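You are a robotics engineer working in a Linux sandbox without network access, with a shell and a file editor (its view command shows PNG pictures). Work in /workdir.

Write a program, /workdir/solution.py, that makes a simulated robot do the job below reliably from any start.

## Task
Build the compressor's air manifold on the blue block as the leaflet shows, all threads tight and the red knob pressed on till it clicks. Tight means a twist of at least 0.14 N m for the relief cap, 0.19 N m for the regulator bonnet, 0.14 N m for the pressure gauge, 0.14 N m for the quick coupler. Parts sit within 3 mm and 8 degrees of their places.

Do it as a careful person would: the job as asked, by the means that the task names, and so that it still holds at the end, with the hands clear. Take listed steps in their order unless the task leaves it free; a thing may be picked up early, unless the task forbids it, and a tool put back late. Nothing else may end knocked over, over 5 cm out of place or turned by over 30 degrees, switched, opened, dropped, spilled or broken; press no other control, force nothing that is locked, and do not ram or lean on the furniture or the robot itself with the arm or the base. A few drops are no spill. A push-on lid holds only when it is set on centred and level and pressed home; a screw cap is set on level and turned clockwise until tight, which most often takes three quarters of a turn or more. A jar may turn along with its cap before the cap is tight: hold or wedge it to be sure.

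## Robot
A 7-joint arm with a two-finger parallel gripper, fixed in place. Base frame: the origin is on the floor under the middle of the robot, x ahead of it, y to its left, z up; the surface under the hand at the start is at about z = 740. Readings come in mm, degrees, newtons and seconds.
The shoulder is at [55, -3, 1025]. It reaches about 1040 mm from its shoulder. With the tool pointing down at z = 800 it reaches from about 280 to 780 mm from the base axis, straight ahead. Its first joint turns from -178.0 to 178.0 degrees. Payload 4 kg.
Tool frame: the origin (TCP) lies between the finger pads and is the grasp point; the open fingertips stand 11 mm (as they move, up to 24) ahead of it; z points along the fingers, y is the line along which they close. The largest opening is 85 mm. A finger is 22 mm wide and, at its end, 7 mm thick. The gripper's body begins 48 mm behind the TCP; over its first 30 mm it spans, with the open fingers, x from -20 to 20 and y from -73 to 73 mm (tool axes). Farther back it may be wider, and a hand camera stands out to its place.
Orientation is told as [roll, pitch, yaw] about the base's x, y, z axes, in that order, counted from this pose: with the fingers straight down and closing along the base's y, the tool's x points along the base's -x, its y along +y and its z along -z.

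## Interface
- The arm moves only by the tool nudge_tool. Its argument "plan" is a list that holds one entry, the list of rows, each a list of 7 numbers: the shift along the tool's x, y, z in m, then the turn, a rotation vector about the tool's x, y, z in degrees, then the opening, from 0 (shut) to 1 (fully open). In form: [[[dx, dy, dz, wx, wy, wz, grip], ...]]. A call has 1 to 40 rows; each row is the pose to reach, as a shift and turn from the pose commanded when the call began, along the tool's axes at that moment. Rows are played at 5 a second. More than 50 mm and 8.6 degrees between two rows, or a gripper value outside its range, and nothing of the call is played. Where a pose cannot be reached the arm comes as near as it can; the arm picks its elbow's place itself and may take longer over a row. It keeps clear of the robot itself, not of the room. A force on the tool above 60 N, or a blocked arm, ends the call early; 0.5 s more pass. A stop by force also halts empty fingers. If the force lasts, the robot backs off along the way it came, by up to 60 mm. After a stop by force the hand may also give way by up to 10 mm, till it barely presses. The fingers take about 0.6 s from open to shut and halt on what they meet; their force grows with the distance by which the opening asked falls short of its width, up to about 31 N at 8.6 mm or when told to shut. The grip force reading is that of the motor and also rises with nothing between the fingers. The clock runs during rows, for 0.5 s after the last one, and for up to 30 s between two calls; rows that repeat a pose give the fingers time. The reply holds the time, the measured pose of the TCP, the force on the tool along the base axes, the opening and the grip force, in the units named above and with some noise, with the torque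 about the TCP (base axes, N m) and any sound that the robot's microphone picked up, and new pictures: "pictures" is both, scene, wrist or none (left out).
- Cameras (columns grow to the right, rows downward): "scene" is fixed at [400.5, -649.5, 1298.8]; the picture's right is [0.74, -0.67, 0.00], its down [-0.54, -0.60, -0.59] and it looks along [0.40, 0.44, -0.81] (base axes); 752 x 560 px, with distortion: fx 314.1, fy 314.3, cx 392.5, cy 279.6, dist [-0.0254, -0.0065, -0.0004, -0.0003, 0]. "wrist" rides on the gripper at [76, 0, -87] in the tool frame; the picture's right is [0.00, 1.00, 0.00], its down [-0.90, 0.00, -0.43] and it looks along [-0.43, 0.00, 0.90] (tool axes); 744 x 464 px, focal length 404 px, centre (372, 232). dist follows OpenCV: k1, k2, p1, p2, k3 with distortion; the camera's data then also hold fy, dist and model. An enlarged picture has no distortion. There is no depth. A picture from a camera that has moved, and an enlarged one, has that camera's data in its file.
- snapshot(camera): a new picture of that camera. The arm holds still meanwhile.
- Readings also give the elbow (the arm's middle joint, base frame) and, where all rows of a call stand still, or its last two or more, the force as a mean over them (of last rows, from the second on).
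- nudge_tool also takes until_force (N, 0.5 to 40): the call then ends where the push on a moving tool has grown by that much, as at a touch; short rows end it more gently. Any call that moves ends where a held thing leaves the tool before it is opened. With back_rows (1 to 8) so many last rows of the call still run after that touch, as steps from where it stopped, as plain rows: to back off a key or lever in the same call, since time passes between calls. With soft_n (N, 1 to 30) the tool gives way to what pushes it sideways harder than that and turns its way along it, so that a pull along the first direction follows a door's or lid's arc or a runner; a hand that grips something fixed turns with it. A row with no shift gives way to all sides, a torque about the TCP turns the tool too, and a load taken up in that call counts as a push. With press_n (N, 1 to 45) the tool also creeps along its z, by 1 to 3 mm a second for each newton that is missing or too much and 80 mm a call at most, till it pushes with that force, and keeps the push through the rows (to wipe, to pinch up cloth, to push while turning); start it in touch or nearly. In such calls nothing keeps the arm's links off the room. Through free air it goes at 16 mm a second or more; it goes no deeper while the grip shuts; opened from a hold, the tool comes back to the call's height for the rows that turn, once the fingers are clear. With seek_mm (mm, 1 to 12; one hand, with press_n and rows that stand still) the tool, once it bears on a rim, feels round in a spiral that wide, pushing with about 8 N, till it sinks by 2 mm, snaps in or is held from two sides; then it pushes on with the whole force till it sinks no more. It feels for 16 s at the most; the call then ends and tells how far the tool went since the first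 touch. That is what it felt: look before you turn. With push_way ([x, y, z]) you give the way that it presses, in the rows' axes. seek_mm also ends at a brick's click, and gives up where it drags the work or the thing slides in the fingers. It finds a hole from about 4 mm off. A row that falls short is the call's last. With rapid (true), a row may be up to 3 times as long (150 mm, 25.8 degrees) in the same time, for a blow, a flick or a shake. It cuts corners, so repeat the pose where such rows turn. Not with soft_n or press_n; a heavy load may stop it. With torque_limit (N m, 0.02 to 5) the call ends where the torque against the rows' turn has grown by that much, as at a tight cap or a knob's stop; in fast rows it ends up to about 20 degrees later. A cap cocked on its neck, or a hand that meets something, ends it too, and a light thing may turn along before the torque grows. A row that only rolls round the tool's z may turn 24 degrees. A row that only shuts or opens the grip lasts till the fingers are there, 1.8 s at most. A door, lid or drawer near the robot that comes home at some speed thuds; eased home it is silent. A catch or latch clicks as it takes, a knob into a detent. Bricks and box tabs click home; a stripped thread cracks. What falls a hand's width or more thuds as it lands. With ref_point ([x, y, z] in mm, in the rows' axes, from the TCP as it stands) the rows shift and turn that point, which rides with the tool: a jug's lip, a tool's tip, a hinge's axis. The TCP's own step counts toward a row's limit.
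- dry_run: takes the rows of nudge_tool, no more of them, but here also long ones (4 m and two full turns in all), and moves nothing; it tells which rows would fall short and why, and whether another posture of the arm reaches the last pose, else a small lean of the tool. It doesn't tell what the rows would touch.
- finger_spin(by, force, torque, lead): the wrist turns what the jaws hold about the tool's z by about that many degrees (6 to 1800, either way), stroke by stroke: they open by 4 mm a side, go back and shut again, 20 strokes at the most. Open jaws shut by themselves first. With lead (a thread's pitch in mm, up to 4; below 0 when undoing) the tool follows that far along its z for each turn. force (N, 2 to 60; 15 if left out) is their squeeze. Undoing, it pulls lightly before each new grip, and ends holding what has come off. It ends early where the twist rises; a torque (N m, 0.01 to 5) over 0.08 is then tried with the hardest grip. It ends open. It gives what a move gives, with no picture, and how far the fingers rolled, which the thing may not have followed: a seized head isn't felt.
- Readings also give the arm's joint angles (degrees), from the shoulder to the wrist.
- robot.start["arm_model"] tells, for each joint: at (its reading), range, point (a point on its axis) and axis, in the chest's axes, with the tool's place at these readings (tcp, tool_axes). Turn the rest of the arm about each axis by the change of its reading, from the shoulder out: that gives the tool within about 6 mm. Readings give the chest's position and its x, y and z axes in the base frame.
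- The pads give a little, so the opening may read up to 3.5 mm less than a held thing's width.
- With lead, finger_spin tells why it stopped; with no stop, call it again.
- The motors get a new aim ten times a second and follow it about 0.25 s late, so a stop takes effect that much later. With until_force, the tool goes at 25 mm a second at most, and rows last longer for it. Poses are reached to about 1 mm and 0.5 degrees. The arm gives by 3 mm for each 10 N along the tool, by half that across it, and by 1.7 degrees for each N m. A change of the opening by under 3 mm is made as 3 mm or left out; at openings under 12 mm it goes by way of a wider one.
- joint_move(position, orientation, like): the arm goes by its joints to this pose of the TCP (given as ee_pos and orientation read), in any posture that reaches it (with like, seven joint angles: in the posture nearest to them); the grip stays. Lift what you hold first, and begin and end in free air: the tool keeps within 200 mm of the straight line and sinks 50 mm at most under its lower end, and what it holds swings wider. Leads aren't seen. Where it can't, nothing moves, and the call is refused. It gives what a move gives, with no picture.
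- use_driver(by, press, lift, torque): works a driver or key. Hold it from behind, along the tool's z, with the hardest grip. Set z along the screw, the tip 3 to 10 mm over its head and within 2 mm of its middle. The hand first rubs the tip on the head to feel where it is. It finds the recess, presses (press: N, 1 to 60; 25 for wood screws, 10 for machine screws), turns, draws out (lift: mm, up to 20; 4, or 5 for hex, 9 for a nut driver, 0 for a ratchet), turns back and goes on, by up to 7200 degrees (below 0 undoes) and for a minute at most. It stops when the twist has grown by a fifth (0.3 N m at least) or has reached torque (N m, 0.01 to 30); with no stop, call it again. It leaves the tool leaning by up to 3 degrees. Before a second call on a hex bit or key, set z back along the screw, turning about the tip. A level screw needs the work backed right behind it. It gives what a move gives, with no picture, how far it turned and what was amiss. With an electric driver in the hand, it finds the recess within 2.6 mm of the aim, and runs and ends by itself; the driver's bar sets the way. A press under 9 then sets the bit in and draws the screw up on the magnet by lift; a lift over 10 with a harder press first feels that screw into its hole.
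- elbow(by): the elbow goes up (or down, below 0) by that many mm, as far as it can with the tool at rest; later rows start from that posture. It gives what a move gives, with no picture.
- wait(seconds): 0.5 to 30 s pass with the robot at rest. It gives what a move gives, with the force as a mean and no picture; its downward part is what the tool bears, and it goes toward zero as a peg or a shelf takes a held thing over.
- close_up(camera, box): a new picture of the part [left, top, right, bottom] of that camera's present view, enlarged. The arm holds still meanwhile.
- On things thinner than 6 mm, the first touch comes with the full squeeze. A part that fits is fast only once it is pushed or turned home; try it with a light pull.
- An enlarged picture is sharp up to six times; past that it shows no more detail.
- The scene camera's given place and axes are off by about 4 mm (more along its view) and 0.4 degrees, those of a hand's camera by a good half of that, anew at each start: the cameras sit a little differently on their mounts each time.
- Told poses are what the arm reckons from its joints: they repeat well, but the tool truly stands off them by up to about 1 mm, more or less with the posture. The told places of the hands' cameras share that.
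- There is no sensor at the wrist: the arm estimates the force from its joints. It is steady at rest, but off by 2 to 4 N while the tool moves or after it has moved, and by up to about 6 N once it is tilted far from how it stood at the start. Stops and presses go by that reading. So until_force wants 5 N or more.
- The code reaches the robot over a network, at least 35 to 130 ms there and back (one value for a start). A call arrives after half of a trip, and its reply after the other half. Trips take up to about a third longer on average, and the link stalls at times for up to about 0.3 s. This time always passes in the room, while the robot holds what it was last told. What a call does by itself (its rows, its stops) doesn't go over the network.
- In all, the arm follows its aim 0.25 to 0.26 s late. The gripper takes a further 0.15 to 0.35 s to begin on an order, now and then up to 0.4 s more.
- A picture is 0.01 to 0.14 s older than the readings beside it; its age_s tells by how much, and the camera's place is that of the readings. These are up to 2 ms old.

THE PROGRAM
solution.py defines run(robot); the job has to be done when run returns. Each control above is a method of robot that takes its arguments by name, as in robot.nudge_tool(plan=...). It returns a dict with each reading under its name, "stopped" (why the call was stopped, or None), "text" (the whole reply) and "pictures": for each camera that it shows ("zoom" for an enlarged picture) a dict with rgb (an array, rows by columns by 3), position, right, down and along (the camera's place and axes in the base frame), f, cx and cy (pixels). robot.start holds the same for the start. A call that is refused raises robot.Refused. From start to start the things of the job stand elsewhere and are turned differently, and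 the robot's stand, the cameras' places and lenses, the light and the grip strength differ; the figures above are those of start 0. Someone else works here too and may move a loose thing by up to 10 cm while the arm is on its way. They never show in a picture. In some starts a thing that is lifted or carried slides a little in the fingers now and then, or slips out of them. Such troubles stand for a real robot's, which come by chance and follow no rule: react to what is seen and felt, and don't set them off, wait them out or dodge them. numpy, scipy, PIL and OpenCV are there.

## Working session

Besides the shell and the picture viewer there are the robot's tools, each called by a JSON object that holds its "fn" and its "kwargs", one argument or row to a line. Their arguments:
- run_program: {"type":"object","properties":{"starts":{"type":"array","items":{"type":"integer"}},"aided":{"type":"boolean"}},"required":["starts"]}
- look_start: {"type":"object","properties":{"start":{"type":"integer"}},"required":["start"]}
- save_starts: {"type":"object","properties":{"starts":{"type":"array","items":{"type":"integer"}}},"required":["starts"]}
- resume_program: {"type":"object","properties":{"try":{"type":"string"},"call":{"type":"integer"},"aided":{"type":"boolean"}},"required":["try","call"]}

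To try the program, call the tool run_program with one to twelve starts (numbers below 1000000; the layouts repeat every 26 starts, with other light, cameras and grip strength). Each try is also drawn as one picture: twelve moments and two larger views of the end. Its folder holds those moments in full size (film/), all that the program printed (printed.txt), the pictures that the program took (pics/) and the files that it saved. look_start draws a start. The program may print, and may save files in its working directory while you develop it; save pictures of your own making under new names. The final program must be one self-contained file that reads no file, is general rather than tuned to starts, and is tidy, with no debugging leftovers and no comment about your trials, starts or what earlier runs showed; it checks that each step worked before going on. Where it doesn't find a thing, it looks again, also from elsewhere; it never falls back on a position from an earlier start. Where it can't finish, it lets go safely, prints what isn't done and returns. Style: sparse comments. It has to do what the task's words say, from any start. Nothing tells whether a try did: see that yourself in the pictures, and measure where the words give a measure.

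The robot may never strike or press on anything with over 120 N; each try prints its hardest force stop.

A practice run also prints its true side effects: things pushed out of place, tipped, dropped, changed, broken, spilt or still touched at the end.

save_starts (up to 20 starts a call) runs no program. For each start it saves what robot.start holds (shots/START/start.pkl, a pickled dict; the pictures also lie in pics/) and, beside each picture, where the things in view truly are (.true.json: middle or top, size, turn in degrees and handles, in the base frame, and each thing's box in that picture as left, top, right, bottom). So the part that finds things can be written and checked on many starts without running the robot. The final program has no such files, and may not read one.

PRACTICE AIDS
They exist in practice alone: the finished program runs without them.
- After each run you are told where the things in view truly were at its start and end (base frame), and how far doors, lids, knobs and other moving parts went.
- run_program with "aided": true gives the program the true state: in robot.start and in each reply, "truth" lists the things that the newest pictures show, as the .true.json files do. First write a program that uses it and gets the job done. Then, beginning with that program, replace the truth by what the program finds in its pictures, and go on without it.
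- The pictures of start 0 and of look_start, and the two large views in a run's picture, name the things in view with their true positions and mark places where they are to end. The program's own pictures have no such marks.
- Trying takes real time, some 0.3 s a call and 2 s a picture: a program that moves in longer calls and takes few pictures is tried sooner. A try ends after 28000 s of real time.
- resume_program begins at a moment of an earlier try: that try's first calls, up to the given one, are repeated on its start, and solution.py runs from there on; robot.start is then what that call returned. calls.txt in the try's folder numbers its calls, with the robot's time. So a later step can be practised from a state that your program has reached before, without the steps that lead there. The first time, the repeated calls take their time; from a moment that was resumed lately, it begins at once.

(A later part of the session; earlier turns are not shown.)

```bash
cd /workdir && cat src/00_head.py src/05_hand.py src/10_view.py src/15_parts.py
```

```text
"""Builds the air manifold: finds the block and the parts with the hand camera, then fits them in the leaflet's order."""
from functools import lru_cache
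from itertools import islice, product

import cv2
import numpy as np
from scipy import ndimage
from scipy.spatial import ConvexHull
from scipy.spatial.transform import Rotation

# Lengths are in mm, angles in degrees, forces in N, torques in N m.
X, Y, Z = np.eye(3)
TOOL_DOWN = np.diag([-1.0, 1.0, -1.0])
CAMERA_AT = np.array([76.0, 0.0, -87.0])
CAMERA_ALONG = np.array([-0.43, 0.0, 0.903])
UPPER_ARM, FOREARM, WRIST = 420.8, 314.3, 309.5
TABLE_GUESS = 740.0

BLOCK_HALF = np.array([152.5, 30.0])
BLOCK_HEIGHT = 36.0
RIM_HEIGHT = 14.0
# Ports: place along the block, height and radius of the mouth's edge.
PORTS = {
    'outer': (-127.5, 0.0, 7.97),
    'inner': (-77.6, 0.0, 7.97),
    'gauge': (-17.6, 0.0, 6.28),
    'regulator': (58.4, RIM_HEIGHT, 19.65),
    'relief': (124.8, RIM_HEIGHT, 7.78),
}
TABLE, BRASS, RED, BLACK, WHITE, STEEL, WOOD, BLUE, KNOWN = range(9)


class Trouble(Exception):
    pass


def unit(v):
    v = np.asarray(v, float)
    return v / np.maximum(np.linalg.norm(v, axis=-1, keepdims=True), 1e-12)


def norm(v):
    return np.linalg.norm(v, axis=-1)


def rotation(vector):
    return Rotation.from_rotvec(np.array(vector, float), degrees=True).as_matrix()


def rotation_vector(matrix):
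    return Rotation.from_matrix(matrix).as_rotvec(degrees=True)


def angle_between(a, b):
    return np.degrees(np.arccos(np.clip((unit(a) * unit(b)).sum(-1), -1, 1)))


def wrap(angle):
    return (angle + 180) % 360 - 180


def dot(a, b):
    return (a * b).sum(-1)


def over(value, limit):
    return np.maximum(value - limit, 0)


def heading(yaw):
    yaw = np.radians(yaw)
    return np.stack([np.cos(yaw), np.sin(yaw), np.zeros_like(yaw)], -1)


def yaw_of(v):
    return np.degrees(np.arctan2(v[..., 1], v[..., 0]))


def frame_along(z, near_x=None):
    z = unit(z)
    if near_x is None or norm(np.cross(z, near_x)) < 1e-6:
        near_x = X if abs(z[0]) < 0.9 else Y
    x = unit(near_x - z * (z @ near_x))
    return np.column_stack([x, np.cross(z, x), z])


def tool_frame(yaw, pitch=0.0):
    return rotation(Z * yaw) @ TOOL_DOWN @ rotation(Y * pitch)


def lattice(*axes):
    return np.stack(np.meshgrid(*axes, indexing='ij'), -1).reshape(-1, len(axes))


def span(low, high, step):
    return np.linspace(low, high, max(2, int(np.ceil(abs(high - low) / step)) + 1))


# ---------------------------------------------------------------- the gripper's shape

def tip_ahead(gap):
    return 10.2 + 57.15 * (np.sqrt(1 - ((gap / 2 - 5) / 57.15) ** 2) - 0.755)


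def finger_bars(gap):
    """One finger's links as bars in the tool's yz plane: both ends, half thickness, half width along x."""
    y, z = gap / 2, tip_ahead(gap)
    knuckle = np.interp(gap, (0, 43, 85), (55, 61, 62)), np.interp(gap, (0, 43, 85), (-63, -75, -87))
    return [((y + 3.5, z - 3.5), (y + 3.5, z - 34), 3.5, 11.0),
            ((y + 9.5, z - 9.5), (y + 9.5, z - 40), 3.5, 7.5),
            ((y + 8, z - 45), (y + 25.5, z - 51), 6.5, 14.0),
            ((y + 7.5, z - 44), (13, -77), 6.0, 19.5),
            ((y + 25.5, z - 51), knuckle, 6.5, 14.0)]


def finger_links(gap, grow=0.0, step=1e3):
    """Points on each link of both fingers, in the tool frame."""
    links = []
    for start, end, thick, wide in finger_bars(gap):
        start, end = np.array([0, *start]), np.array([0, *end])
        along, length = unit(end - start), norm(end - start)
        thick, wide = thick + grow, wide + grow
        grid = lattice(span(-wide, wide, step), (-thick, thick), span(-thick, length + thick, step))
        points = start + grid @ np.array([X, np.cross(along, X), along])
        links += [points, points * [1, -1, 1]]
    return links



def box_faces(spans, step):
    points = lattice(*(span(low, high, step) for low, high in spans))
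    return points[((points == points.min(0)) | (points == points.max(0))).any(1)]


@lru_cache(maxsize=None)
def hand_cloud(gap):
    """Points on the hand and wrist in the tool frame, and the room that each needs."""
    links = finger_links(gap, step=4.5)
    boxes = [((-15, 15), (-24, 24), (-70, -49)), ((-20, 20), (-42, 42), (-102, -72)), ((-55, -33), (-18, 18), (-118, -84)),
             ((38, 97), (-22, 22), (-118, -83)), ((38, 78), (-44, 44), (-166, -138))]
    groups = [(np.vstack(links[:4]), 0.8), (np.vstack(links[4:]), 2.5), (box_faces(boxes[0], 5), 2.5)]
    groups += [(box_faces(box, 9), 5.0) for box in boxes[1:]]
    groups += [(circle(Z * z, 40, 24)[0], 6.0) for z in span(-95, -165, 12)]
    groups += [(circle(Z * z, 50, 20)[0], 12.0) for z in span(-185, -WRIST - 50, 20)]
    return np.vstack([points for points, _ in groups]), np.concatenate([np.full(len(points), need) for points, need in groups])


def fingertip_cloud(gap):
    z = tip_ahead(gap)
    half = np.vstack([lattice(span(-11, 11, 7.5), (gap / 2, gap / 2 + 7), (z, z - 14)),
                      lattice((-7.5, 0, 7.5), (gap / 2 + 13,), (z - 6, z - 20))])
    return np.vstack([half, half * [1, -1, 1]])

# ---------------------------------------------------------------- pictures

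class View:
    """A picture with its camera; mount is the hand camera's error (shift and turn in its own axes)."""

    def __init__(self, picture, mount=np.zeros(6), gap=None):
        self.f, self.cx, self.cy = picture['f'], picture['cx'], picture['cy']
        self.rgb = np.ascontiguousarray(picture['rgb'][..., :3])
        if picture.get('dist') is not None:
            lens = np.array([[self.f, 0, self.cx], [0, picture.get('fy', self.f), self.cy], [0, 0, 1]])
            self.rgb = cv2.undistort(self.rgb, lens, np.array(picture['dist'], float))
        self.height, self.width = self.rgb.shape[:2]
        self.told_at = np.array(picture['position'], float)
        axes = np.column_stack([picture['right'], picture['down'], picture['along']])
        self.told_axes = Rotation.from_matrix(axes).as_matrix()
        self.set_mount(mount)
        self.tone = cv2.GaussianBlur(self.rgb.astype(np.float32), (0, 0), 0.8)
        self.free = np.ones((self.height, self.width), bool)
        if gap is not None:
            self.mask_fingers(gap)

    def set_mount(self, mount):
        self.at = self.told_at + self.told_axes @ mount[:3]
        self.axes = self.told_axes @ rotation(mount[3:])

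    def mask_fingers(self, gap):
        along = unit(CAMERA_ALONG)
        tool = self.told_axes @ np.array([Y, np.cross(along, Y), along])
        tcp = self.told_at - tool @ CAMERA_AT
        mask = np.zeros((self.height, self.width), np.uint8)
        for link in finger_links(gap, grow=0.4):
            self.cover(mask, tcp + link @ tool.T)
        self.free = mask == 0

    def project(self, points):
        local = (points - self.at) @ self.axes
        return local[..., :2] / np.maximum(local[..., 2:], 1.0) * self.f + [self.cx, self.cy]

    def scale(self, point):
        return self.f / np.maximum((point - self.at) @ self.axes[:, 2], 1.0)

    def on_level(self, pixels, z):
        flat = (np.asarray(pixels, float) - [self.cx, self.cy]) / self.f
        rays = np.concatenate([flat, np.ones_like(flat[..., :1])], -1) @ self.axes.T
        return self.at + rays * ((z - self.at[2]) / np.minimum(rays[..., 2:], -1e-3))

    def lookup(self, pixels):
        """Rows, columns and whether the pixels are in sight."""
        u, v = np.rint(pixels[..., 0]).astype(int), np.rint(pixels[..., 1]).astype(int)
        inside = (u >= 1) & (u < self.width - 1) & (v >= 1) & (v < self.height - 1)
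        u, v = np.clip(u, 0, self.width - 1), np.clip(v, 0, self.height - 1)
        return v, u, inside & self.free[v, u]

    def shades(self):
        """Redness, blueness and lightness on a logarithmic scale."""
        logs = np.log(self.tone + 6)
        return np.dstack([logs[..., 0] - logs[..., 1], logs[..., 2] - logs[..., 1], logs.max(-1)])

    def colours(self, table):
        """Each pixel's material, judged against the table's shade."""
        shades = self.shades()
        like_table = self.free & (abs(shades[..., :2] - table[:2]).max(-1) < 0.06)
        if like_table.mean() > 0.1:
            table = np.median(shades[like_table][::7], 0)
        red, blue, light = cv2.split(shades - table)
        tests = [(~self.free, KNOWN), ((red > 0.45) & (blue > -0.22), RED),
                 ((red > 0.03) & (blue < -0.12 - 0.85 * red), BRASS), ((blue > 0.15) & (red < -0.05), BLUE),
                 (light < -1.45, BLACK), (red - blue > 0.21, WOOD), (self.tone[..., 0] > 245, WHITE), (red + blue < 0.1, TABLE),
                 (light < -0.5, BLACK), (light > 0.3, WHITE)]
        return np.select(*zip(*tests), STEEL).astype(np.uint8)

    def cover(self, mask, points, value=1):
        """Fills the outline of a convex cloud of points."""
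        points = points[(points - self.at) @ self.axes[:, 2] > 20]
        if len(points) > 2:
            cv2.fillConvexPoly(mask, cv2.convexHull(self.project(points).round().astype(np.int32)), value)

    def find_edges(self, points, tangents, reach):
        """The strongest edge near each model point: its offset in mm, its strength and the offset's gradient."""
        pixels = self.project(points)
        along = unit(self.project(points + 0.05 * tangents) - pixels)
        normal = np.column_stack([-along[:, 1], along[:, 0]])
        scale = self.scale(points)
        reach = max(reach * np.median(scale), 1.5)
        steps = np.arange(-np.ceil(reach) - 2, np.ceil(reach) + 2.1, 0.5)
        line = pixels[:, None] + normal[:, None] * steps[:, None]
        profile = 0
        for side in (-1.5, 0.0, 1.5):
            at = (line + side * along[:, None]).astype(np.float32)
            profile = profile + cv2.remap(self.tone, at[..., 0], at[..., 1], cv2.INTER_LINEAR) / 3
        change = profile[:, 2:] - profile[:, :-2]
        grey = change.mean(-1, keepdims=True)
        slope = np.sqrt(grey[..., 0] ** 2 + 3 * ((change - grey) ** 2).sum(-1))
        slope = slope * self.lookup(line[:, 1:-1])[2]
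        left, mid, right = slope[:, :-2], slope[:, 1:-1], slope[:, 2:]
        steps = steps[2:-2]
        merit = np.sqrt(mid) * np.exp(-0.5 * (steps / reach) ** 2) * (mid >= left) * (mid > right) * (left * right > 0)
        rows, best = np.arange(len(points)), merit.argmax(1)
        a, b, c = left[rows, best], mid[rows, best], right[rows, best]
        offset = steps[best] + 0.25 * (a - c) / np.minimum(a - 2 * b + c, -1e-6)
        found = (merit[rows, best] > 0) & self.lookup(pixels)[2]
        flat = (pixels - [self.cx, self.cy]) / self.f
        gradient = np.column_stack([normal, -(normal * flat).sum(1)]) @ self.axes.T
        return np.where(found, offset / scale, 0.0), b * found, gradient


def table_shade(views):
    """The commonest shade in the views."""
    shades = np.vstack([view.shades()[view.free][::11] for view in views])
    shade = np.median(shades, 0)
    for _ in range(5):
        shade = np.median(shades[abs(shades[:, :2] - shade[:2]).max(1) < 0.06], 0)
    return shade


def circle(centre, radius, count=48):
    angles = np.arange(count) * 360.0 / count
    return centre + radius * heading(angles), heading(angles + 90)


def robust_solve(jacobian, offset, weight, reach, prior, pull):
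    """Reweighted least squares step with a Gaussian prior."""
    step = np.zeros(jacobian.shape[1])
    for _ in range(5):
        w = weight / (1 + ((offset - jacobian @ step) / (0.4 * reach)) ** 2) ** 2
        step = np.linalg.solve((jacobian * w[:, None]).T @ jacobian + prior, (jacobian.T * w) @ offset + prior @ pull)
    return step


# ---------------------------------------------------------------- the block

class Block:
    """Middle of the top face, and the heading from the couplers' end to the relief valve's."""

    def __init__(self, centre, yaw):
        self.centre, self.yaw = np.array(centre, float), yaw

    @property
    def axes(self):
        return rotation(Z * self.yaw)

    @property
    def table(self):
        return self.centre[2] - BLOCK_HEIGHT

    def place(self, local):
        return self.centre + np.asarray(local, float) @ self.axes.T

    def port(self, name):
        return self.place(X * PORTS[name][0])

    def edges(self):
        pieces = [circle(np.array([along, 0, height]), radius) for along, height, radius in PORTS.values()]
        for side in (-1, 1):
            for run, across, k in ((X, Y, 0), (Y, X, 1)):
                steps = span(2 - BLOCK_HALF[k], BLOCK_HALF[k] - 2, 2.0)[:, None]
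                pieces.append((steps * run + side * BLOCK_HALF[1 - k] * across, np.tile(run, (len(steps), 1))))
        points, tangents = (np.vstack(p) for p in zip(*pieces))
        return self.place(points), tangents @ self.axes.T


def blue_mask(rgb):
    r, g, b = cv2.split(cv2.GaussianBlur(rgb.astype(np.float32), (0, 0), 1.0))
    return (b > 1.3 * r + 8) & (b > 1.08 * g)


def spot_block(view):
    """A first guess of the block from a picture that shows all of it."""
    level = TABLE_GUESS + BLOCK_HEIGHT
    blue = blue_mask(view.rgb)
    labels, count = ndimage.label(ndimage.binary_opening(blue))
    best, best_miss = None, 45.0
    for index in np.nonzero(np.bincount(labels.ravel())[1:] > 150)[0] + 1:
        pixels = np.argwhere(labels == index)[:, ::-1]
        flat = view.on_level(pixels, level)[:, :2].astype(np.float32)
        corners = cv2.boxPoints(cv2.minAreaRect(flat))
        length, width = sorted((corners[1] - corners[0], corners[2] - corners[1]), key=norm, reverse=True)
        middle = np.append(corners.mean(0), level)
        # The sides show too and shift the outline toward the camera.
        skirt = (middle - view.at) * BLOCK_HEIGHT / (view.at[2] - level + BLOCK_HEIGHT) * [1, 1, 0]
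        miss = sum(abs(norm(side) - 2 * half - abs(unit(side) @ skirt[:2]))
                   for side, half in ((length, BLOCK_HALF[0]), (width, BLOCK_HALF[1])))
        if miss < best_miss:
            best, best_miss = Block(middle + skirt / 2, float(yaw_of(length))), miss
    if best is not None:
        cups = [circle(best.place([side * PORTS['regulator'][0], 0, 8]), 13)[0] for side in (1, -1)]
        covered = [blue[view.lookup(view.project(cup))[:2]].mean() for cup in cups]
        best.yaw += 180 * (covered[0] > covered[1])
    return best


def search_block(block, views):
    """The best of the fits from a spread of first guesses."""
    guesses = [Block(block.place(shift), block.yaw) for shift in lattice(span(-40, 40, 10), (-10, 0, 10), (0,))]
    fits = [fit_block(guess, views, np.zeros(6), (8, 5, 3, 2, 1), mount_slack=(2.5, 0.3)) for guess in guesses]
    return max(fits, key=lambda fit: fit[2])[0]


def fit_block(block, views, mount, reaches, slack=(30, 30, 3, 10), mount_slack=(1e-3, 1e-3), hidden=None):
    """Fits the block, and the camera's mount with it, to the edges; gives the share of edges that agree."""
    block, mount = Block(block.centre, block.yaw), np.array(mount, float)
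    prior = np.diag(1 / np.concatenate([slack, np.repeat(mount_slack, 3)]) ** 2)
    moved = np.zeros(10)
    for reach in reaches:
        points, tangents = block.edges()
        rows = []
        for view in views:
            view.set_mount(mount)
            offset, strength, gradient = view.find_edges(points, tangents, reach)
            turn = np.radians(np.cross(points - block.centre, gradient)[:, 2])
            swing = np.radians(np.cross(points - view.at, gradient))
            weight = strength / (strength + 6) * min(1.0, view.scale(block.centre) / 3)
            seen = view.lookup(view.project(points))[2]
            if hidden is not None:
                seen &= ~hidden(view.at, points)
            rows.append(np.column_stack([gradient, turn, -gradient @ view.axes, -swing @ view.axes, offset, weight])[seen])
        rows = np.vstack(rows)
        step = robust_solve(rows[:, :10], rows[:, 10], rows[:, 11], reach, prior, -moved)
        moved += step
        block.centre += step[:3]
        block.yaw += step[3]
        mount += step[4:]
    for view in views:
        view.set_mount(mount)
    agree = (abs(rows[:, 10] - rows[:, :10] @ step) < 0.5) & (rows[:, 11] > 0.1)
    return block, mount, agree.mean() if len(rows) > 60 else 0.0



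# ---------------------------------------------------------------- the parts

class Kind:
    """A turned shape, the way up that it is fitted, from the foot: each step's top, radius and colour.

    hold is the step to grip, tips the height at which the fingers end when it is fitted, tilts the ways it can lie.
    """

    def __init__(self, name, steps, hold=0, tips=0.0, tilts=(90.0,), bevel=0.3):
        self.name, self.hold, self.tips, self.tilts, self.bevel = name, hold, tips, tilts, bevel
        self.tops, self.radii, self.colours = (np.array(column) for column in zip(*steps))
        self.bottoms = np.append(0.0, self.tops[:-1])
        self.length, self.radius, self.width = self.tops[-1], self.radii.max(), 2 * self.radii[hold]
        self.reach = np.hypot(self.length / 2, self.radius)

    def rest_height(self, axis):
        """Height of the middle over the surface that the part rests on."""
        ends = np.stack([self.bottoms, self.tops]) - self.length / 2
        return (self.radii * np.sqrt(max(0.0, 1 - axis[2] ** 2)) - ends * axis[2]).max()


POPPET = Kind('relief poppet', [(2.7, 6.3, BLACK), (18.2, 6.1, RED), (26, 3.65, RED)], hold=1, tips=10)
SMALL_SPRING = Kind('small spring', [(24, 6.1, STEEL)], hold=0, tips=11)
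CAP = Kind('relief cap', [(18, 14.15, BRASS), (50, 11.75, BRASS)], hold=0, tips=5, tilts=(94.2,))
PIN = Kind('valve pin', [(17, 5.0, BRASS), (20.4, 8.45, BLACK), (30.4, 8.45, BRASS), (31, 8.0, BRASS)], hold=2, tips=19)
PISTON = Kind('regulator piston', [(23.5, 18.05, WHITE), (32, 6.85, WHITE)], hold=0, tips=11, tilts=(90, 144.2))
LARGE_SPRING = Kind('large spring', [(32, 10.55, BRASS)], hold=0, tips=15, bevel=0.7)
BONNET = Kind('regulator bonnet', [(28.4, 26.3, BLACK), (33.4, 25.6, BLACK), (63.1, 16.0, BLACK), (75, 5, STEEL)],
              hold=2, tips=42, tilts=(107.7, 90))
KNOB = Kind('regulator knob', [(21, 19.2, RED), (23.7, 19.1, RED), (25, 18.15, RED)], hold=0, tips=7)
GAUGE = Kind('pressure gauge', [(10, 4.9, BRASS), (17.6, 7.5, BRASS), (39.2, 20.9, STEEL), (40, 20.35, STEEL)],
             hold=2, tips=21, tilts=(90, 48.2))
COUPLER = Kind('quick coupler', [(10, 6.3, BRASS), (19.8, 10.75, BRASS), (25.9, 9.55, BRASS), (48, 12.65, STEEL)], hold=3, tips=28)
KINDS = (POPPET, SMALL_SPRING, CAP, PIN, PISTON, LARGE_SPRING, BONNET, KNOB, GAUGE, COUPLER, COUPLER)


class Part:
    def __init__(self, kind, middle, axis):
        self.kind, self.middle, self.axis = kind, np.array(middle, float), unit(axis)
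        self.reach = kind.reach

    @classmethod
    def standing(cls, kind, foot):
        return cls(kind, foot + Z * kind.length / 2, Z)

    @classmethod
    def resting(cls, kind, spot, axis):
        return cls(kind, spot + Z * kind.rest_height(axis), axis)

    def at(self, height):
        return self.middle + self.axis * (height - self.kind.length / 2)

    @property
    def foot(self):
        return self.at(0.0)

    @property
    def core(self):
        return self.at(span(2, self.kind.length - 2, 3)[:, None])

    @property
    def tilt(self):
        return angle_between(self.axis, Z)

    def seen_from(self, at, frame):
        return Part(self.kind, (self.middle - at) @ frame, self.axis @ frame)

    def carried_to(self, at, frame):
        return Part(self.kind, at + frame @ self.middle, frame @ self.axis)

    def moved(self, shift, turn=np.zeros(3), pivot=None):
        pivot = self.middle if pivot is None else pivot
        return self.seen_from(pivot, np.eye(3)).carried_to(pivot + shift, rotation(turn))

    def distance(self, points):
        shift = points - self.foot
        height = shift @ self.axis
        radius = np.sqrt(np.maximum((shift * shift).sum(-1) - height ** 2, 0))
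        kind = self.kind
        out = radius[..., None] - kind.radii
        past = np.maximum(kind.bottoms - height[..., None], height[..., None] - kind.tops)
        return (np.hypot(np.maximum(out, 0), np.maximum(past, 0)) + np.minimum(np.maximum(out, past), 0)).min(-1)

    def pierce(self, eye, points, shrink=0.0):
        """Where the rays from the eye through the points (at 1) enter each step; infinite where they miss it."""
        frame, kind = frame_along(self.axis), self.kind
        start, rays = (eye - self.foot) @ frame, (points - eye) @ frame
        a = (rays[:, :2] ** 2).sum(1, keepdims=True) + 1e-9
        b = rays[:, :2] @ start[:2, None]
        root = b * b - a * (start[:2] @ start[:2] - (kind.radii - shrink) ** 2)
        wide = np.sqrt(np.maximum(root, 0))
        rise = np.where(abs(rays[:, 2:]) < 1e-9, 1e-9, rays[:, 2:])
        low, high = (kind.bottoms + shrink - start[2]) / rise, (kind.tops - shrink - start[2]) / rise
        enter = np.maximum((-b - wide) / a, np.minimum(low, high))
        leave = np.minimum((-b + wide) / a, np.maximum(low, high))
        return np.where((root > 0) & (enter < leave), enter, np.inf)

    def hides(self, eye, points, shrink=0.3):
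        return self.pierce(eye, points, shrink).min(1) < 1

    def clouds(self, grow=0.0):
        """Points on both rims of each step."""
        frame, kind = frame_along(self.axis), self.kind
        return [self.foot + np.vstack([circle(Z * z, radius + grow, 16)[0] for z in (bottom - grow, top + grow)]) @ frame.T
                for bottom, top, radius in zip(kind.bottoms, kind.tops, kind.radii)]

    def edges(self, eye):
        """Points and tangents on the outline and the rims that can be seen from the eye."""
        frame, kind = frame_along(self.axis, eye - self.middle), self.kind
        away, bevel = ((eye - self.foot) @ frame)[0], kind.bevel
        pieces = []
        for bottom, top, radius in zip(kind.bottoms, kind.tops, kind.radii):
            pieces += [circle(Z * z, radius - bevel, int(5 * radius)) for z in (bottom + bevel, top - bevel)]
            if away > 2 * radius:
                heights = span(bottom + 1, top - 1, 1.0)[:, None] * Z
                for side in (-1, 1):
                    rim = radius * heading(side * np.degrees(np.arccos(radius / away)))
                    pieces.append((rim + heights, np.tile(Z, (len(heights), 1))))
        points, tangents = (np.vstack(p) @ frame.T for p in zip(*pieces))
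        points = points + self.foot
        seen = self.pierce(eye, points, bevel + 0.03).min(1) > 1
        return points[seen], tangents[seen]


def fit_part(part, views, reaches, slack, frame=np.eye(3), hidden=None, pivot=None):
    """Fits a part to the edges; slack is how far it may shift along and turn about the frame's axes."""
    prior = np.diag(1 / np.array(slack, float) ** 2)
    moved, pivot = np.zeros(6), part.middle if pivot is None else pivot
    for reach in reaches:
        rows = []
        for view in views:
            points, tangents = part.edges(view.at)
            seen = view.lookup(view.project(points))[2]
            if hidden is not None:
                seen &= ~hidden(view.at, points)
            if seen.sum() > 5:
                offset, strength, gradient = view.find_edges(points[seen], tangents[seen], reach)
                turn = np.radians(np.cross(points[seen] - pivot, gradient))
                weight = strength / (strength + 4) * min(1.0, view.scale(part.middle) / 3)
                rows.append(np.column_stack([gradient @ frame, turn @ frame, offset, weight, strength]))
        if not rows:
            return part, 0.0
        rows = np.vstack(rows)
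        step = robust_solve(rows[:, :6], rows[:, 6], rows[:, 7], reach, prior, -moved)
        moved += step
        part, pivot = part.moved(frame @ step[:3], frame @ step[3:], pivot), pivot + frame @ step[:3]
    agree = (abs(rows[:, 6] - rows[:, :6] @ step) < 0.45) & (rows[:, 8] > 3)
    return part, agree.mean()
```

```bash
cd /workdir && cat src/20_world.py src/30_arm.py
```

```text
# ---------------------------------------------------------------- the bench

class Solid:
    """A convex body."""

    def __init__(self, corners):
        self.corners, self.middle = corners, corners.mean(0)
        self.reach = norm(corners - self.middle).max()
        self.planes = np.unique(ConvexHull(corners).equations.round(4), axis=0)

    def distance(self, points):
        return (points @ self.planes[:, :3].T + self.planes[:, 3]).max(-1)

    def hides(self, eye, points):
        start, end = (p @ self.planes[:, :3].T + self.planes[:, 3] + 0.3 for p in (eye, points))
        cross = start / np.where(abs(start - end) < 1e-9, 1e-9, start - end)
        enter = np.where(start > end, cross, 0).max(1).clip(0)
        leave = np.where(start <= end, cross, 1).min(1).clip(max=1)
        return enter < leave

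    def clouds(self, grow=0.0):
        corners = self.corners + grow * np.sign(self.corners - self.middle)
        share = span(0, 1, 0.1)[:, None, None, None]
        return [(corners * share + corners[:, None] * (1 - share)).reshape(-1, 3)]


# The fixture, measured from the middle of the block's top: spans of boxes, then feet, heights and radii of studs.
RACKS = [((67.5, 317.5), (-140, -100), (-36, -12)), ((-297.5, -77.5), (-140, -100), (-36, -12))]
FITTINGS = [((80, 105), (-46, 46), (-36, -32)), ((-115, -90), (-46, 46), (-36, -32)), ((152, 176), (-8, 8), (-26, -10))]
PEGS = [((102.5, -120, -12), 8, 6.5), ((227.5, -120, -12), 13, 3.5)]
STUDS = [((PORTS['regulator'][0], 0, 0), RIM_HEIGHT, 21.8), ((PORTS['relief'][0], 0, 0), RIM_HEIGHT, 9.8)]
STUDS += [((x, -120, -12), 0.5, 4.2) for x in (75.5, 309.5, -85.5, -289.5)]
LEAFLET = np.array([(x, y, z) for x in (-210, 210) for y, z in ((0, 0), (-135, 266), (-193, 0))], float)
FIELD_LOW, FIELD_HIGH, CELL = np.array([-720, -540, -BLOCK_HEIGHT]), np.array([720, 530, 400]), 8.0


def find_leaflet(block, views, colours):
    """The wedge whose white front, with the bare table round it, agrees best with the pictures."""
    front = span(-200, 200, 20)[:, None] * X
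    sides = [np.array([x, -135 * k, 266 * k]) for x in (-205, 205) for k in span(0.02, 0.3, 0.04)]
    paper = np.vstack([front + [0, -2.5, 5], sides])
    bare = np.vstack([front + Y * 4, lattice((-215, 215), span(-10, 4, 2), (0,))])
    best = np.array([0.0, -220.0, 0.0])
    for steps in ((span(-140, 140, 10), span(-70, 70, 5), span(-12, 12, 2)),
                  (span(-10, 10, 2), span(-6, 6, 1), span(-2, 2, 0.4))):
        tries = best + lattice(*steps)
        turns = np.stack([heading(tries[:, 2]), heading(tries[:, 2] + 90), np.tile(Z, (len(tries), 1))], 1)
        feet = tries * [1, 1, 0] - Z * BLOCK_HEIGHT
        score = 0
        for points, wanted in ((paper, (WHITE, STEEL)), (bare, (TABLE,))):
            points = block.place(feet[:, None] + points @ turns)
            votes, counts = 0, 0
            for view, colour in zip(views, colours):
                rows, columns, seen = view.lookup(view.project(points))
                votes, counts = votes + seen * np.isin(colour[rows, columns], wanted), counts + seen
            score = score + (votes / np.maximum(counts, 1)).mean(1) / 2
        index = np.argmax(score > score.max() - 1e-9)
        best = tries[score > score.max() - 0.01].mean(0)
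    if score[index] > 0.7:
        return Solid(block.place(best * [1, 1, 0] - Z * BLOCK_HEIGHT + LEAFLET @ rotation(Z * best[2]).T))


class Bench:
    """All that stands on the table: the fixture, the leaflet, the parts, and other things as a field of distances."""

    def __init__(self, block, views):
        self.shade = table_shade(views)
        self.loose, self.fitted, self.field = [], [], None
        self.set_block(block)
        colours = [view.colours(self.shade) for view in views]
        self.leaflet = find_leaflet(block, views, colours)
        self.views, self.known = views, [np.isin(colour, (TABLE, KNOWN)).astype(np.uint8) for colour in colours]

    def set_block(self, block):
        self.block, self.table = block, block.table
        body = [(-half, half) for half in BLOCK_HALF] + [(-BLOCK_HEIGHT, 0)]
        self.body, *boxes = (Solid(block.place(lattice(*box))) for box in [body] + RACKS + FITTINGS)
        self.racks, self.fittings = boxes[:len(RACKS)], boxes[len(RACKS):]
        studs = [Part.standing(Kind('stud', [(height, radius, STEEL)]), block.place(foot)) for foot, height, radius in PEGS + STUDS]
        self.pegs = studs[:len(PEGS)]
        self.fittings += studs[len(PEGS):]

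    def things(self, skip=()):
        things = [self.body, self.leaflet] + self.racks + self.pegs + self.fittings + self.loose + self.fitted
        return [thing for thing in things if thing is not None and not any(thing is other for other in skip)]

    def level(self, spots):
        """Height of the surface under the spots."""
        level = np.full(spots.shape[:-1], self.table)
        for box in self.racks + [self.body]:
            level[box.distance(spots * [1, 1, 0] + Z * (self.table + 10)) < 0] = box.corners[:, 2].max()
        return level

    def sunk(self, points):
        """Whether any point of each set lies inside the block or a rack."""
        return np.any([box.distance(points).min(-1) < 0 for box in self.racks + [self.body]], 0)

    def to_others(self, points):
        if self.field is None:
            return np.full(len(points), np.inf)
        cells = ((points - self.block.centre) @ self.block.axes - FIELD_LOW) / CELL
        return ndimage.map_coordinates(self.field, cells.T, order=1, mode='nearest')

    def room(self, points, skip=(), limit=30.0):
        """Distance from each point to the nearest thing but the table, up to a limit."""
        flat = points.reshape(-1, 3)
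        room = np.minimum(limit, self.to_others(flat))
        low, high = flat.min(0), flat.max(0)
        for thing in self.things(skip):
            if norm(thing.middle - np.clip(thing.middle, low, high)) < thing.reach + limit:
                near = np.nonzero(((flat - thing.middle) ** 2).sum(1) < (thing.reach + limit) ** 2)[0]
                room[near] = np.minimum(room[near], thing.distance(flat[near]))
        return room.reshape(points.shape[:-1])

    def hidden(self, eye, points, skip=()):
        hidden = np.zeros(len(points), bool)
        middle = points.mean(0)
        for thing in self.things(skip):
            if norm(np.cross(thing.middle - eye, unit(middle - eye))) < thing.reach + norm(points - middle).max():
                hidden |= thing.hides(eye, points)
        return hidden

    def unexplained(self, view, skip=()):
        """The view's colours, with all that is already known struck out."""
        colours = view.colours(self.shade)
        mask = np.zeros_like(colours)
        for box in self.racks + [self.body]:
            view.cover(mask, box.clouds(1.0)[0])
        top = np.zeros_like(colours)
        for box in self.racks:
            view.cover(top, box.corners[box.corners[:, 2] > box.middle[2]])
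        colours[(mask > top) & np.isin(colours, (BLACK, TABLE))] = KNOWN
        plain = [self.body] + self.racks + self.pegs
        for thing in self.things(list(skip) + plain):
            for cloud in thing.clouds(1.0):
                view.cover(colours, cloud, KNOWN)
        colours[[0, -1]] = colours[:, [0, -1]] = KNOWN
        return colours

    def map_others(self, things):
        """Adds the things to those that are known, and carves away all space through which a first view sees such or the table."""
        axes = [np.arange(low, high, CELL) for low, high in zip(FIELD_LOW, FIELD_HIGH)]
        local = lattice(*axes).reshape(*map(len, axes), 3)
        clear = []
        for view, known in zip(self.views, self.known):
            for thing in things:
                for cloud in thing.clouds(6.0):
                    view.cover(known, cloud)
            clear.append(cv2.morphologyEx(known, cv2.MORPH_CLOSE, np.ones((7, 7), np.uint8)) > 0)
        full = np.zeros(local.shape[:3], bool)
        standing = np.ones(local.shape[:2], bool)
        for level in range(full.shape[2]):
            points = self.block.place(local[:, :, level][standing])
            carved, watched = np.zeros((2, len(points)), bool)
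            for view, free in zip(self.views, clear):
                rows, columns, seen = view.lookup(view.project(points))
                carved |= seen & free[rows, columns]
                watched |= seen
            if level == 0:
                near = local[:, :, 0][standing]
                carved |= (near[:, 1] > 200) & (abs(near[:, 0]) < 450) & ~watched
            standing[standing] = ~carved
            if level == 0:
                standing = ndimage.binary_opening(standing, np.ones((2, 2), bool))
            full[:, :, level] = standing
        self.field = (ndimage.distance_transform_edt(~full) - 0.5) * CELL if full.any() else None


# ---------------------------------------------------------------- finding parts

# How well each colour in the picture (columns) bears out a material (rows); the first row is for a part's surroundings.
MERIT = np.array([[0.0, -0.5, -0.5, -0.2, -0.4, -0.3, 0.0, 0.0, 0.0],
                  [-1.0, 1.0, -1.0, -0.3, 0.2, -0.3, -0.1, -0.3, 0.0],
                  [-1.0, -1.0, 1.0, -0.2, -0.5, -0.7, -0.3, -0.3, 0.0],
                  [-1.0, -0.5, -0.3, 1.0, -1.0, 0.4, -0.5, -0.3, 0.0],
                  [-1.0, -1.0, -1.0, -0.5, 1.0, 0.6, -0.5, -0.3, 0.0],
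                  [-0.3, -0.7, -1.0, 0.2, 0.8, 1.0, -0.2, -0.3, 0.0]], np.float32)
NO_SHIFT = np.zeros((1, 3))


def lying_axis(tilt, yaw):
    return rotation(Z * yaw) @ rotation(Y * tilt) @ Z


def resting_axes(kind):
    """For each way that the kind can rest, the directions of its axis."""
    return [[Z], [-Z]] + [[lying_axis(tilt, yaw) for yaw in range(0, 360, 15)] for tilt in kind.tilts]


def judge(part, shifts, views, colours):
    """How well the colours bear out the part at each shift: the share of its outline, and the area."""
    step = max(1.1, part.reach / 11)
    line = np.arange(-np.ceil(part.reach / step) - 3, np.ceil(part.reach / step) + 3.5) * step
    merit, seen, areas = 0.0, 0.0, []
    for view, colour in zip(views, colours):
        centres = view.project(part.middle + shifts)
        if not (abs(centres - [view.width / 2, view.height / 2]) < [view.width / 2, view.height / 2]).all(1).any():
            continue
        points = part.middle + lattice(line, line) @ frame_along(part.middle - view.at)[:, :2].T
        entry = part.pierce(view.at, points)
        material = np.where(entry.min(1) < np.inf, part.kind.colours[entry.argmin(1)], 0)
        used = cv2.dilate((material > 0).astype(np.uint8).reshape(len(line), -1), np.ones((3, 3), np.uint8), iterations=2).ravel() > 0
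        pixels = np.rint(centres[:, None] + view.project(points[used]) - view.project(part.middle)).astype(int)
        found = colour[pixels[..., 1].clip(0, view.height - 1), pixels[..., 0].clip(0, view.width - 1)]
        merit = merit + MERIT[material[used], found].sum(1)
        seen = seen + (found[:, material[used] > 0] != KNOWN).sum(1)
        areas.append((material > 0).sum())
    if not areas:
        return np.zeros(len(shifts)), np.zeros(len(shifts))
    share = merit / np.maximum(seen, 0.8 * np.mean(areas))
    return share, share * np.mean(areas) * step ** 2


def favour(part, bench):
    """Short parts are likelier upright than not, springs on their rack most of all, and parts far out the least."""
    upright = part.tilt < 10 and part.kind.length < 45
    racked = upright and part.kind in (SMALL_SPRING, LARGE_SPRING) and part.foot[2] > bench.table + 10
    far = abs((part.middle - bench.block.centre) @ bench.block.axes[:, 0]) > 410
    return 1 + 0.2 * upright + 0.8 * racked - 0.5 * far


def candidates(kind, spots, bench, views, colours):
    """The likeliest resting pose of this kind in each patch of spots that shows its colours."""
    spots = spots * [1, 1, 0] + Z * bench.level(spots)[:, None]
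    merit = MERIT[kind.colours].max(0)
    wanted, telling = merit > 0.5, (merit <= 0) & (np.arange(len(merit)) != KNOWN)
    masks = []
    for view, colour in zip(views, colours):
        size = int(max(5, kind.radius * view.scale(spots.mean(0)))) | 1
        masks.append(cv2.blur(wanted[colour].astype(np.float32), (size, size)) > 0.3)
    likely = np.zeros(len(spots), bool)
    for height in (kind.radius, kind.length / 2 + 4):
        votes, counts = 0, 0
        for view, colour, blobs in zip(views, colours, masks):
            rows, columns, seen = view.lookup(view.project(spots + Z * height))
            near = blobs[rows, columns]
            votes, counts = votes + seen * near, counts + seen * (telling[colour[rows, columns]] | near)
        likely |= votes > 0.55 * counts
    spots = spots[likely]
    if not len(spots):
        return []
    found = []
    patches = np.unique(np.floor(spots / [48, 48, 5]), axis=0, return_inverse=True)[1].ravel()
    for patch in np.unique(patches):
        group = spots[patches == patch]
        first = group[len(group) // 2]
        for axes in resting_axes(kind):
            best = (0.0, None)
            for axis in axes:
                part = Part.resting(kind, first, axis)
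                share, area = judge(part, group - first, views, colours)
                worth = share * area * (share > 0.2) * favour(part, bench)
                if worth.max() > best[0]:
                    worth[bench.sunk(np.vstack(part.clouds(-2.5)) + (group - first)[:, None])] = 0
                    if worth.max() > best[0]:
                        best = worth.max(), Part(kind, part.middle + group[worth.argmax()] - first, axis)
            if best[1] is not None:
                found.append(best)
    return sorted(found, key=lambda entry: -entry[0])


def refine(part, bench, views, own=None, reaches=(3, 2, 1.5, 1, 0.7)):
    """Fits a resting part to the edges; own is its entry on the bench."""
    turn = 8 if 30 < part.tilt < 150 else 0.01
    return fit_part(part, views, reaches, (3, 3, 0.05, 0.05, 0.05, turn),
                    hidden=lambda eye, points: bench.hidden(eye, points, [own]))


def socket_down(part, views):
    """The knob, end for end if need be: its ends differ only by the dark socket in its foot."""
    frame, votes = frame_along(part.axis), 0.0
    for view in views:
        facing = part.axis @ unit(view.at - part.middle)
        end = part.at(part.kind.length * (facing > 0))
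        rings = [view.lookup(view.project(end + circle(Z * 0, radius)[0] @ frame.T)) for radius in (3.5, 11)]
        inner, outer = (view.tone[rows, columns, 0] for rows, columns, _ in rings)
        if rings[1][2].all() and abs(facing) > 0.2:
            votes += abs(facing) * (-1 if (np.percentile(inner, 25) < 0.75 * np.median(outer)) == (facing > 0) else 1)
    return Part(part.kind, part.middle, part.axis * (-1 if votes < 0 else 1))


def best_fit(guesses, bench, views, colours, own=None):
    """The guess that colours and edges bear out best, its score and the share of its edges that agree."""
    fits = []
    for guess in guesses:
        part, agree = refine(refine(guess, bench, views, own, [guess.reach / 9] * 3)[0], bench, views, own)
        bonus = 0.2 * (part.tilt < 10 and part.kind.length < 45)
        fits.append((part, judge(part, NO_SHIFT, views, colours)[0][0] + agree + bonus, agree))
    part, score, agree = max(fits, key=lambda fit: fit[1])
    if part.kind is KNOB:
        part = refine(socket_down(part, views), bench, views, own)[0]
    return part, score, agree


def recognise(part, bench, views):
    """The part's pose from closer views."""
    colours = [bench.unexplained(view, [part]) for view in views]
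    spots = part.middle + lattice(span(-15, 15, 1.5), span(-15, 15, 1.5), (0,))
    guesses = [guess for _, guess in candidates(part.kind, spots, bench, views, colours)[:6]]
    return best_fit([part] + guesses, bench, views, colours, part)


def add_parts(kinds, spots, bench, views, mistakes=()):
    """Puts the wanted kinds on the bench, those that explain most of the pictures first."""
    colours = [bench.unexplained(view) for view in views]
    queue = [entry for kind in dict.fromkeys(kinds) for entry in candidates(kind, spots, bench, views, colours)
             if not any(old.kind is kind and norm(old.middle - entry[1].middle) < radius for old, radius in mistakes)]
    wanted = list(kinds)
    while queue and wanted:
        queue.sort(key=lambda entry: entry[0])
        worth, part = queue.pop()
        if part.kind not in wanted or any(other.distance(part.core).min() < 1 for other in bench.loose):
            continue
        share, area = (value[0] for value in judge(part, NO_SHIFT, views, colours))
        if share > 0.3 and share * area * favour(part, bench) < 0.75 * worth:
            queue.append((share * area * favour(part, bench), part))
        elif share > 0.3:
            rivals = [other for other_worth, other in queue[::-1] if other.kind is part.kind
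                      and other_worth > 0.6 * worth and norm(other.middle - part.middle) < part.reach]
            part = best_fit([part] + rivals[:4], bench, views, colours)[0]
            wanted.remove(part.kind)
            bench.loose.append(part)
            for view, colour in zip(views, colours):
                for cloud in part.clouds(1.5):
                    view.cover(colour, cloud, KNOWN)


# ---------------------------------------------------------------- the arm

def split_lean(frame):
    """A tool frame as its lean from straight down (a rotation vector) and its yaw."""
    axis = np.cross(-Z, frame[:, 2])
    lean = unit(axis) * angle_between(-Z, frame[:, 2])
    return lean, float(yaw_of((rotation(-lean) @ frame @ TOOL_DOWN)[:, 0]))


def between(start, end, step, turn=8.4):
    """Poses in even steps after the start, up to the end."""
    shift, spin = end[0] - start[0], rotation_vector(start[1].T @ end[1])
    count = int(max(1, np.ceil(norm(shift) / step), np.ceil(norm(spin) / turn)))
    return [(start[0] + shift * k / count, start[1] @ rotation(spin * k / count)) for k in range(1, count + 1)]


class Arm:
    def __init__(self, robot):
        self.robot = robot
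        self.clicked, self.failed = False, []
        self.read(robot.start)
        self.sync()
        self.opening = min(self.gap, 85.0)
        self.mount = np.zeros(6)
        points = np.array(robot.start['arm_model']['point'])
        self.shoulder = robot.start['chest position'] + np.append(points[0, :2], points[1, 2])

    def read(self, reply):
        self.at = np.array(reply['ee_pos'], float)
        self.frame = Rotation.from_euler('xyz', reply['orientation'], degrees=True).as_matrix() @ TOOL_DOWN
        self.gap = reply['finger_gap']
        self.joints = np.array(reply['joint angles'], float)
        self.force = np.array(reply.get('mean force', reply['contact_force']), float)
        self.twist = reply['ft_torque'][2]
        self.clicked |= any(word in line for line in reply['text'].split('\n') if line.startswith('heard') for word in ('snap', 'click'))
        return reply

    @property
    def flipped(self):
        """Whether the wrist is bent the wrong way, which leaves it little range."""
        return self.joints[5] < 0

    def sync(self):
        """Counts further rows from the measured pose."""
        self.aim, self.aim_frame = self.at.copy(), self.frame.copy()

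    def rows(self, poses, openings):
        rows, last = [], np.zeros(3)
        for (at, frame), opening in zip(poses, openings):
            turn = rotation_vector(self.aim_frame.T @ frame)
            last = min(turn, turn - 360 * unit(turn), key=lambda turn: norm(turn - last))
            rows.append([float(v) for v in (*((at - self.aim) @ self.aim_frame / 1000), *last, np.clip(opening / 85, 0, 1))])
        return rows

    def play(self, poses, openings=None, **options):
        """Runs the poses as rows; gives the reason if the call was stopped."""
        openings = openings or [self.opening] * len(poses)
        reply = self.read(self.robot.nudge_tool(plan=[self.rows(poses, openings)], **options))
        self.aim, self.aim_frame, self.opening = poses[-1][0].copy(), poses[-1][1], openings[-1]
        if reply['stopped']:
            self.sync()
        return reply['stopped']

    def off(self, at, frame):
        return max(norm(at - self.at), 2 * norm(rotation_vector(self.frame.T @ frame)))

    def follow(self, poses, step=48.0, **options):
        starts = [(self.aim, self.aim_frame)] + poses
        poses = [pose for start, end in zip(starts, poses) for pose in between(start, end, step)]
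        for k in range(0, len(poses), 20):
            stopped = self.play(poses[k:k + 20], **options)
            if stopped:
                return stopped

    def move(self, at, frame=None, step=45.0, rest=0, **options):
        return self.follow([(at, self.aim_frame if frame is None else frame)] * (1 + rest), step, **options)

    def settle(self, at, frame):
        """Takes out what the arm stands off the pose."""
        for _ in range(3):
            if norm(at - self.at) < 0.25 and norm(rotation_vector(self.frame.T @ frame)) < 0.25:
                break
            self.sync()
            self.move(at, frame, rest=1)

    def roll(self, angle):
        """Poses that turn the tool clockwise about its own axis, and a last one at rest."""
        count = int(max(1, np.ceil(abs(angle) / 22)))
        return [(self.aim, self.aim_frame @ rotation(Z * angle * min(1, k / count))) for k in range(1, count + 2)]

    def grip(self, opening):
        self.play([(self.aim, self.aim_frame)] * 2, [opening] * 2)

    def posture(self, at, frame):
        """With the elbow up: the wrist's distance from the shoulder, and the last three joints."""
        tool = frame[..., 2]
        wrist = at - WRIST * tool - self.shoulder
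        stretch, way = norm(wrist)[..., None], unit(wrist)
        side = unit(np.cross(Z, way))
        along = (UPPER_ARM ** 2 - FOREARM ** 2 + stretch ** 2) / (2 * stretch)
        forearm = wrist - way * along - np.cross(way, side) * np.sqrt(over(UPPER_ARM ** 2, along ** 2))
        hinge = unit(np.cross(forearm, tool))
        roll = np.degrees(np.arctan2(dot(hinge, frame[..., 0]), -dot(hinge, frame[..., 1])))
        return stretch[..., 0], angle_between(side, hinge), angle_between(forearm, tool), roll

    def ceiling(self, at, frame):
        """The greatest height that the tool reaches over these places."""
        wrist = at - WRIST * frame[..., 2] - self.shoulder
        return at[..., 2] - wrist[..., 2] + np.sqrt(over(726 ** 2, norm(wrist[..., :2]) ** 2))

    def strain(self, at, frame):
        """How awkward the poses are for the arm; from 10 on they are out of reach."""
        stretch, twist, bend, roll = self.posture(at, frame)
        terms = (over(stretch, 660) / 66, over(340, stretch) / 65, over(twist, 60) / 55,
                 over(bend, 96) / 16, over(40, bend) / 24, over(abs(roll), 60) / 100)
        return sum(np.where(term < 1, term ** 2, 10 * term) for term in terms)

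    def swing(self, start, end, roll):
        """Poses from start to end that turn the way the last joint's range allows; roll is that joint at the start."""
        (lean0, yaw0), (lean1, yaw1) = split_lean(start[1]), split_lean(end[1])
        bearings = yaw_of(np.array([start[0], end[0]]) - self.shoulder)
        turn = self.posture(*end)[3] - roll + wrap(bearings[1] - bearings[0])
        turn += wrap(yaw1 - yaw0 - turn)
        count = int(max(1, np.ceil(norm(end[0] - start[0]) / 45), np.ceil((abs(turn) + norm(lean1 - lean0)) / 8.3)))
        return [(start[0] + (end[0] - start[0]) * k, rotation(lean0 + (lean1 - lean0) * k) @ tool_frame(yaw0 + turn * k))
                for k in np.arange(1, count + 1) / count]

    def look(self, target=None, half=None):
        """The hand camera's picture, or the part of it that shows half mm round the target."""
        if target is None:
            picture = self.robot.snapshot(camera='wrist')['pictures']['wrist']
            self.lens = picture['f'], picture['cx'], picture['cy'], picture['rgb'].shape[1::-1]
            return View(picture, self.mount, self.gap)
        f, cx, cy, size = self.lens
        along = unit(CAMERA_ALONG)
        local = np.array([Y, np.cross(along, Y), along]) @ ((target - self.at) @ self.frame - CAMERA_AT) - self.mount[:3]
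        size = np.array(size, float)
        box = size * np.clip(2 * half * f / local[2] / size[1], 1 / 6, 1)
        corner = np.clip(local[:2] / local[2] * f + [cx, cy] - box / 2, 0, size - box)
        reply = self.robot.close_up(camera='wrist', box=[int(round(v)) for v in (*corner, *(corner + box))])
        return View(reply['pictures']['zoom'], self.mount, self.gap)


def camera_pose(target, distance, frame):
    """The tool's pose that puts the target in the middle of the hand camera's picture."""
    return target - frame @ (unit(CAMERA_ALONG) * distance + CAMERA_AT), frame
```

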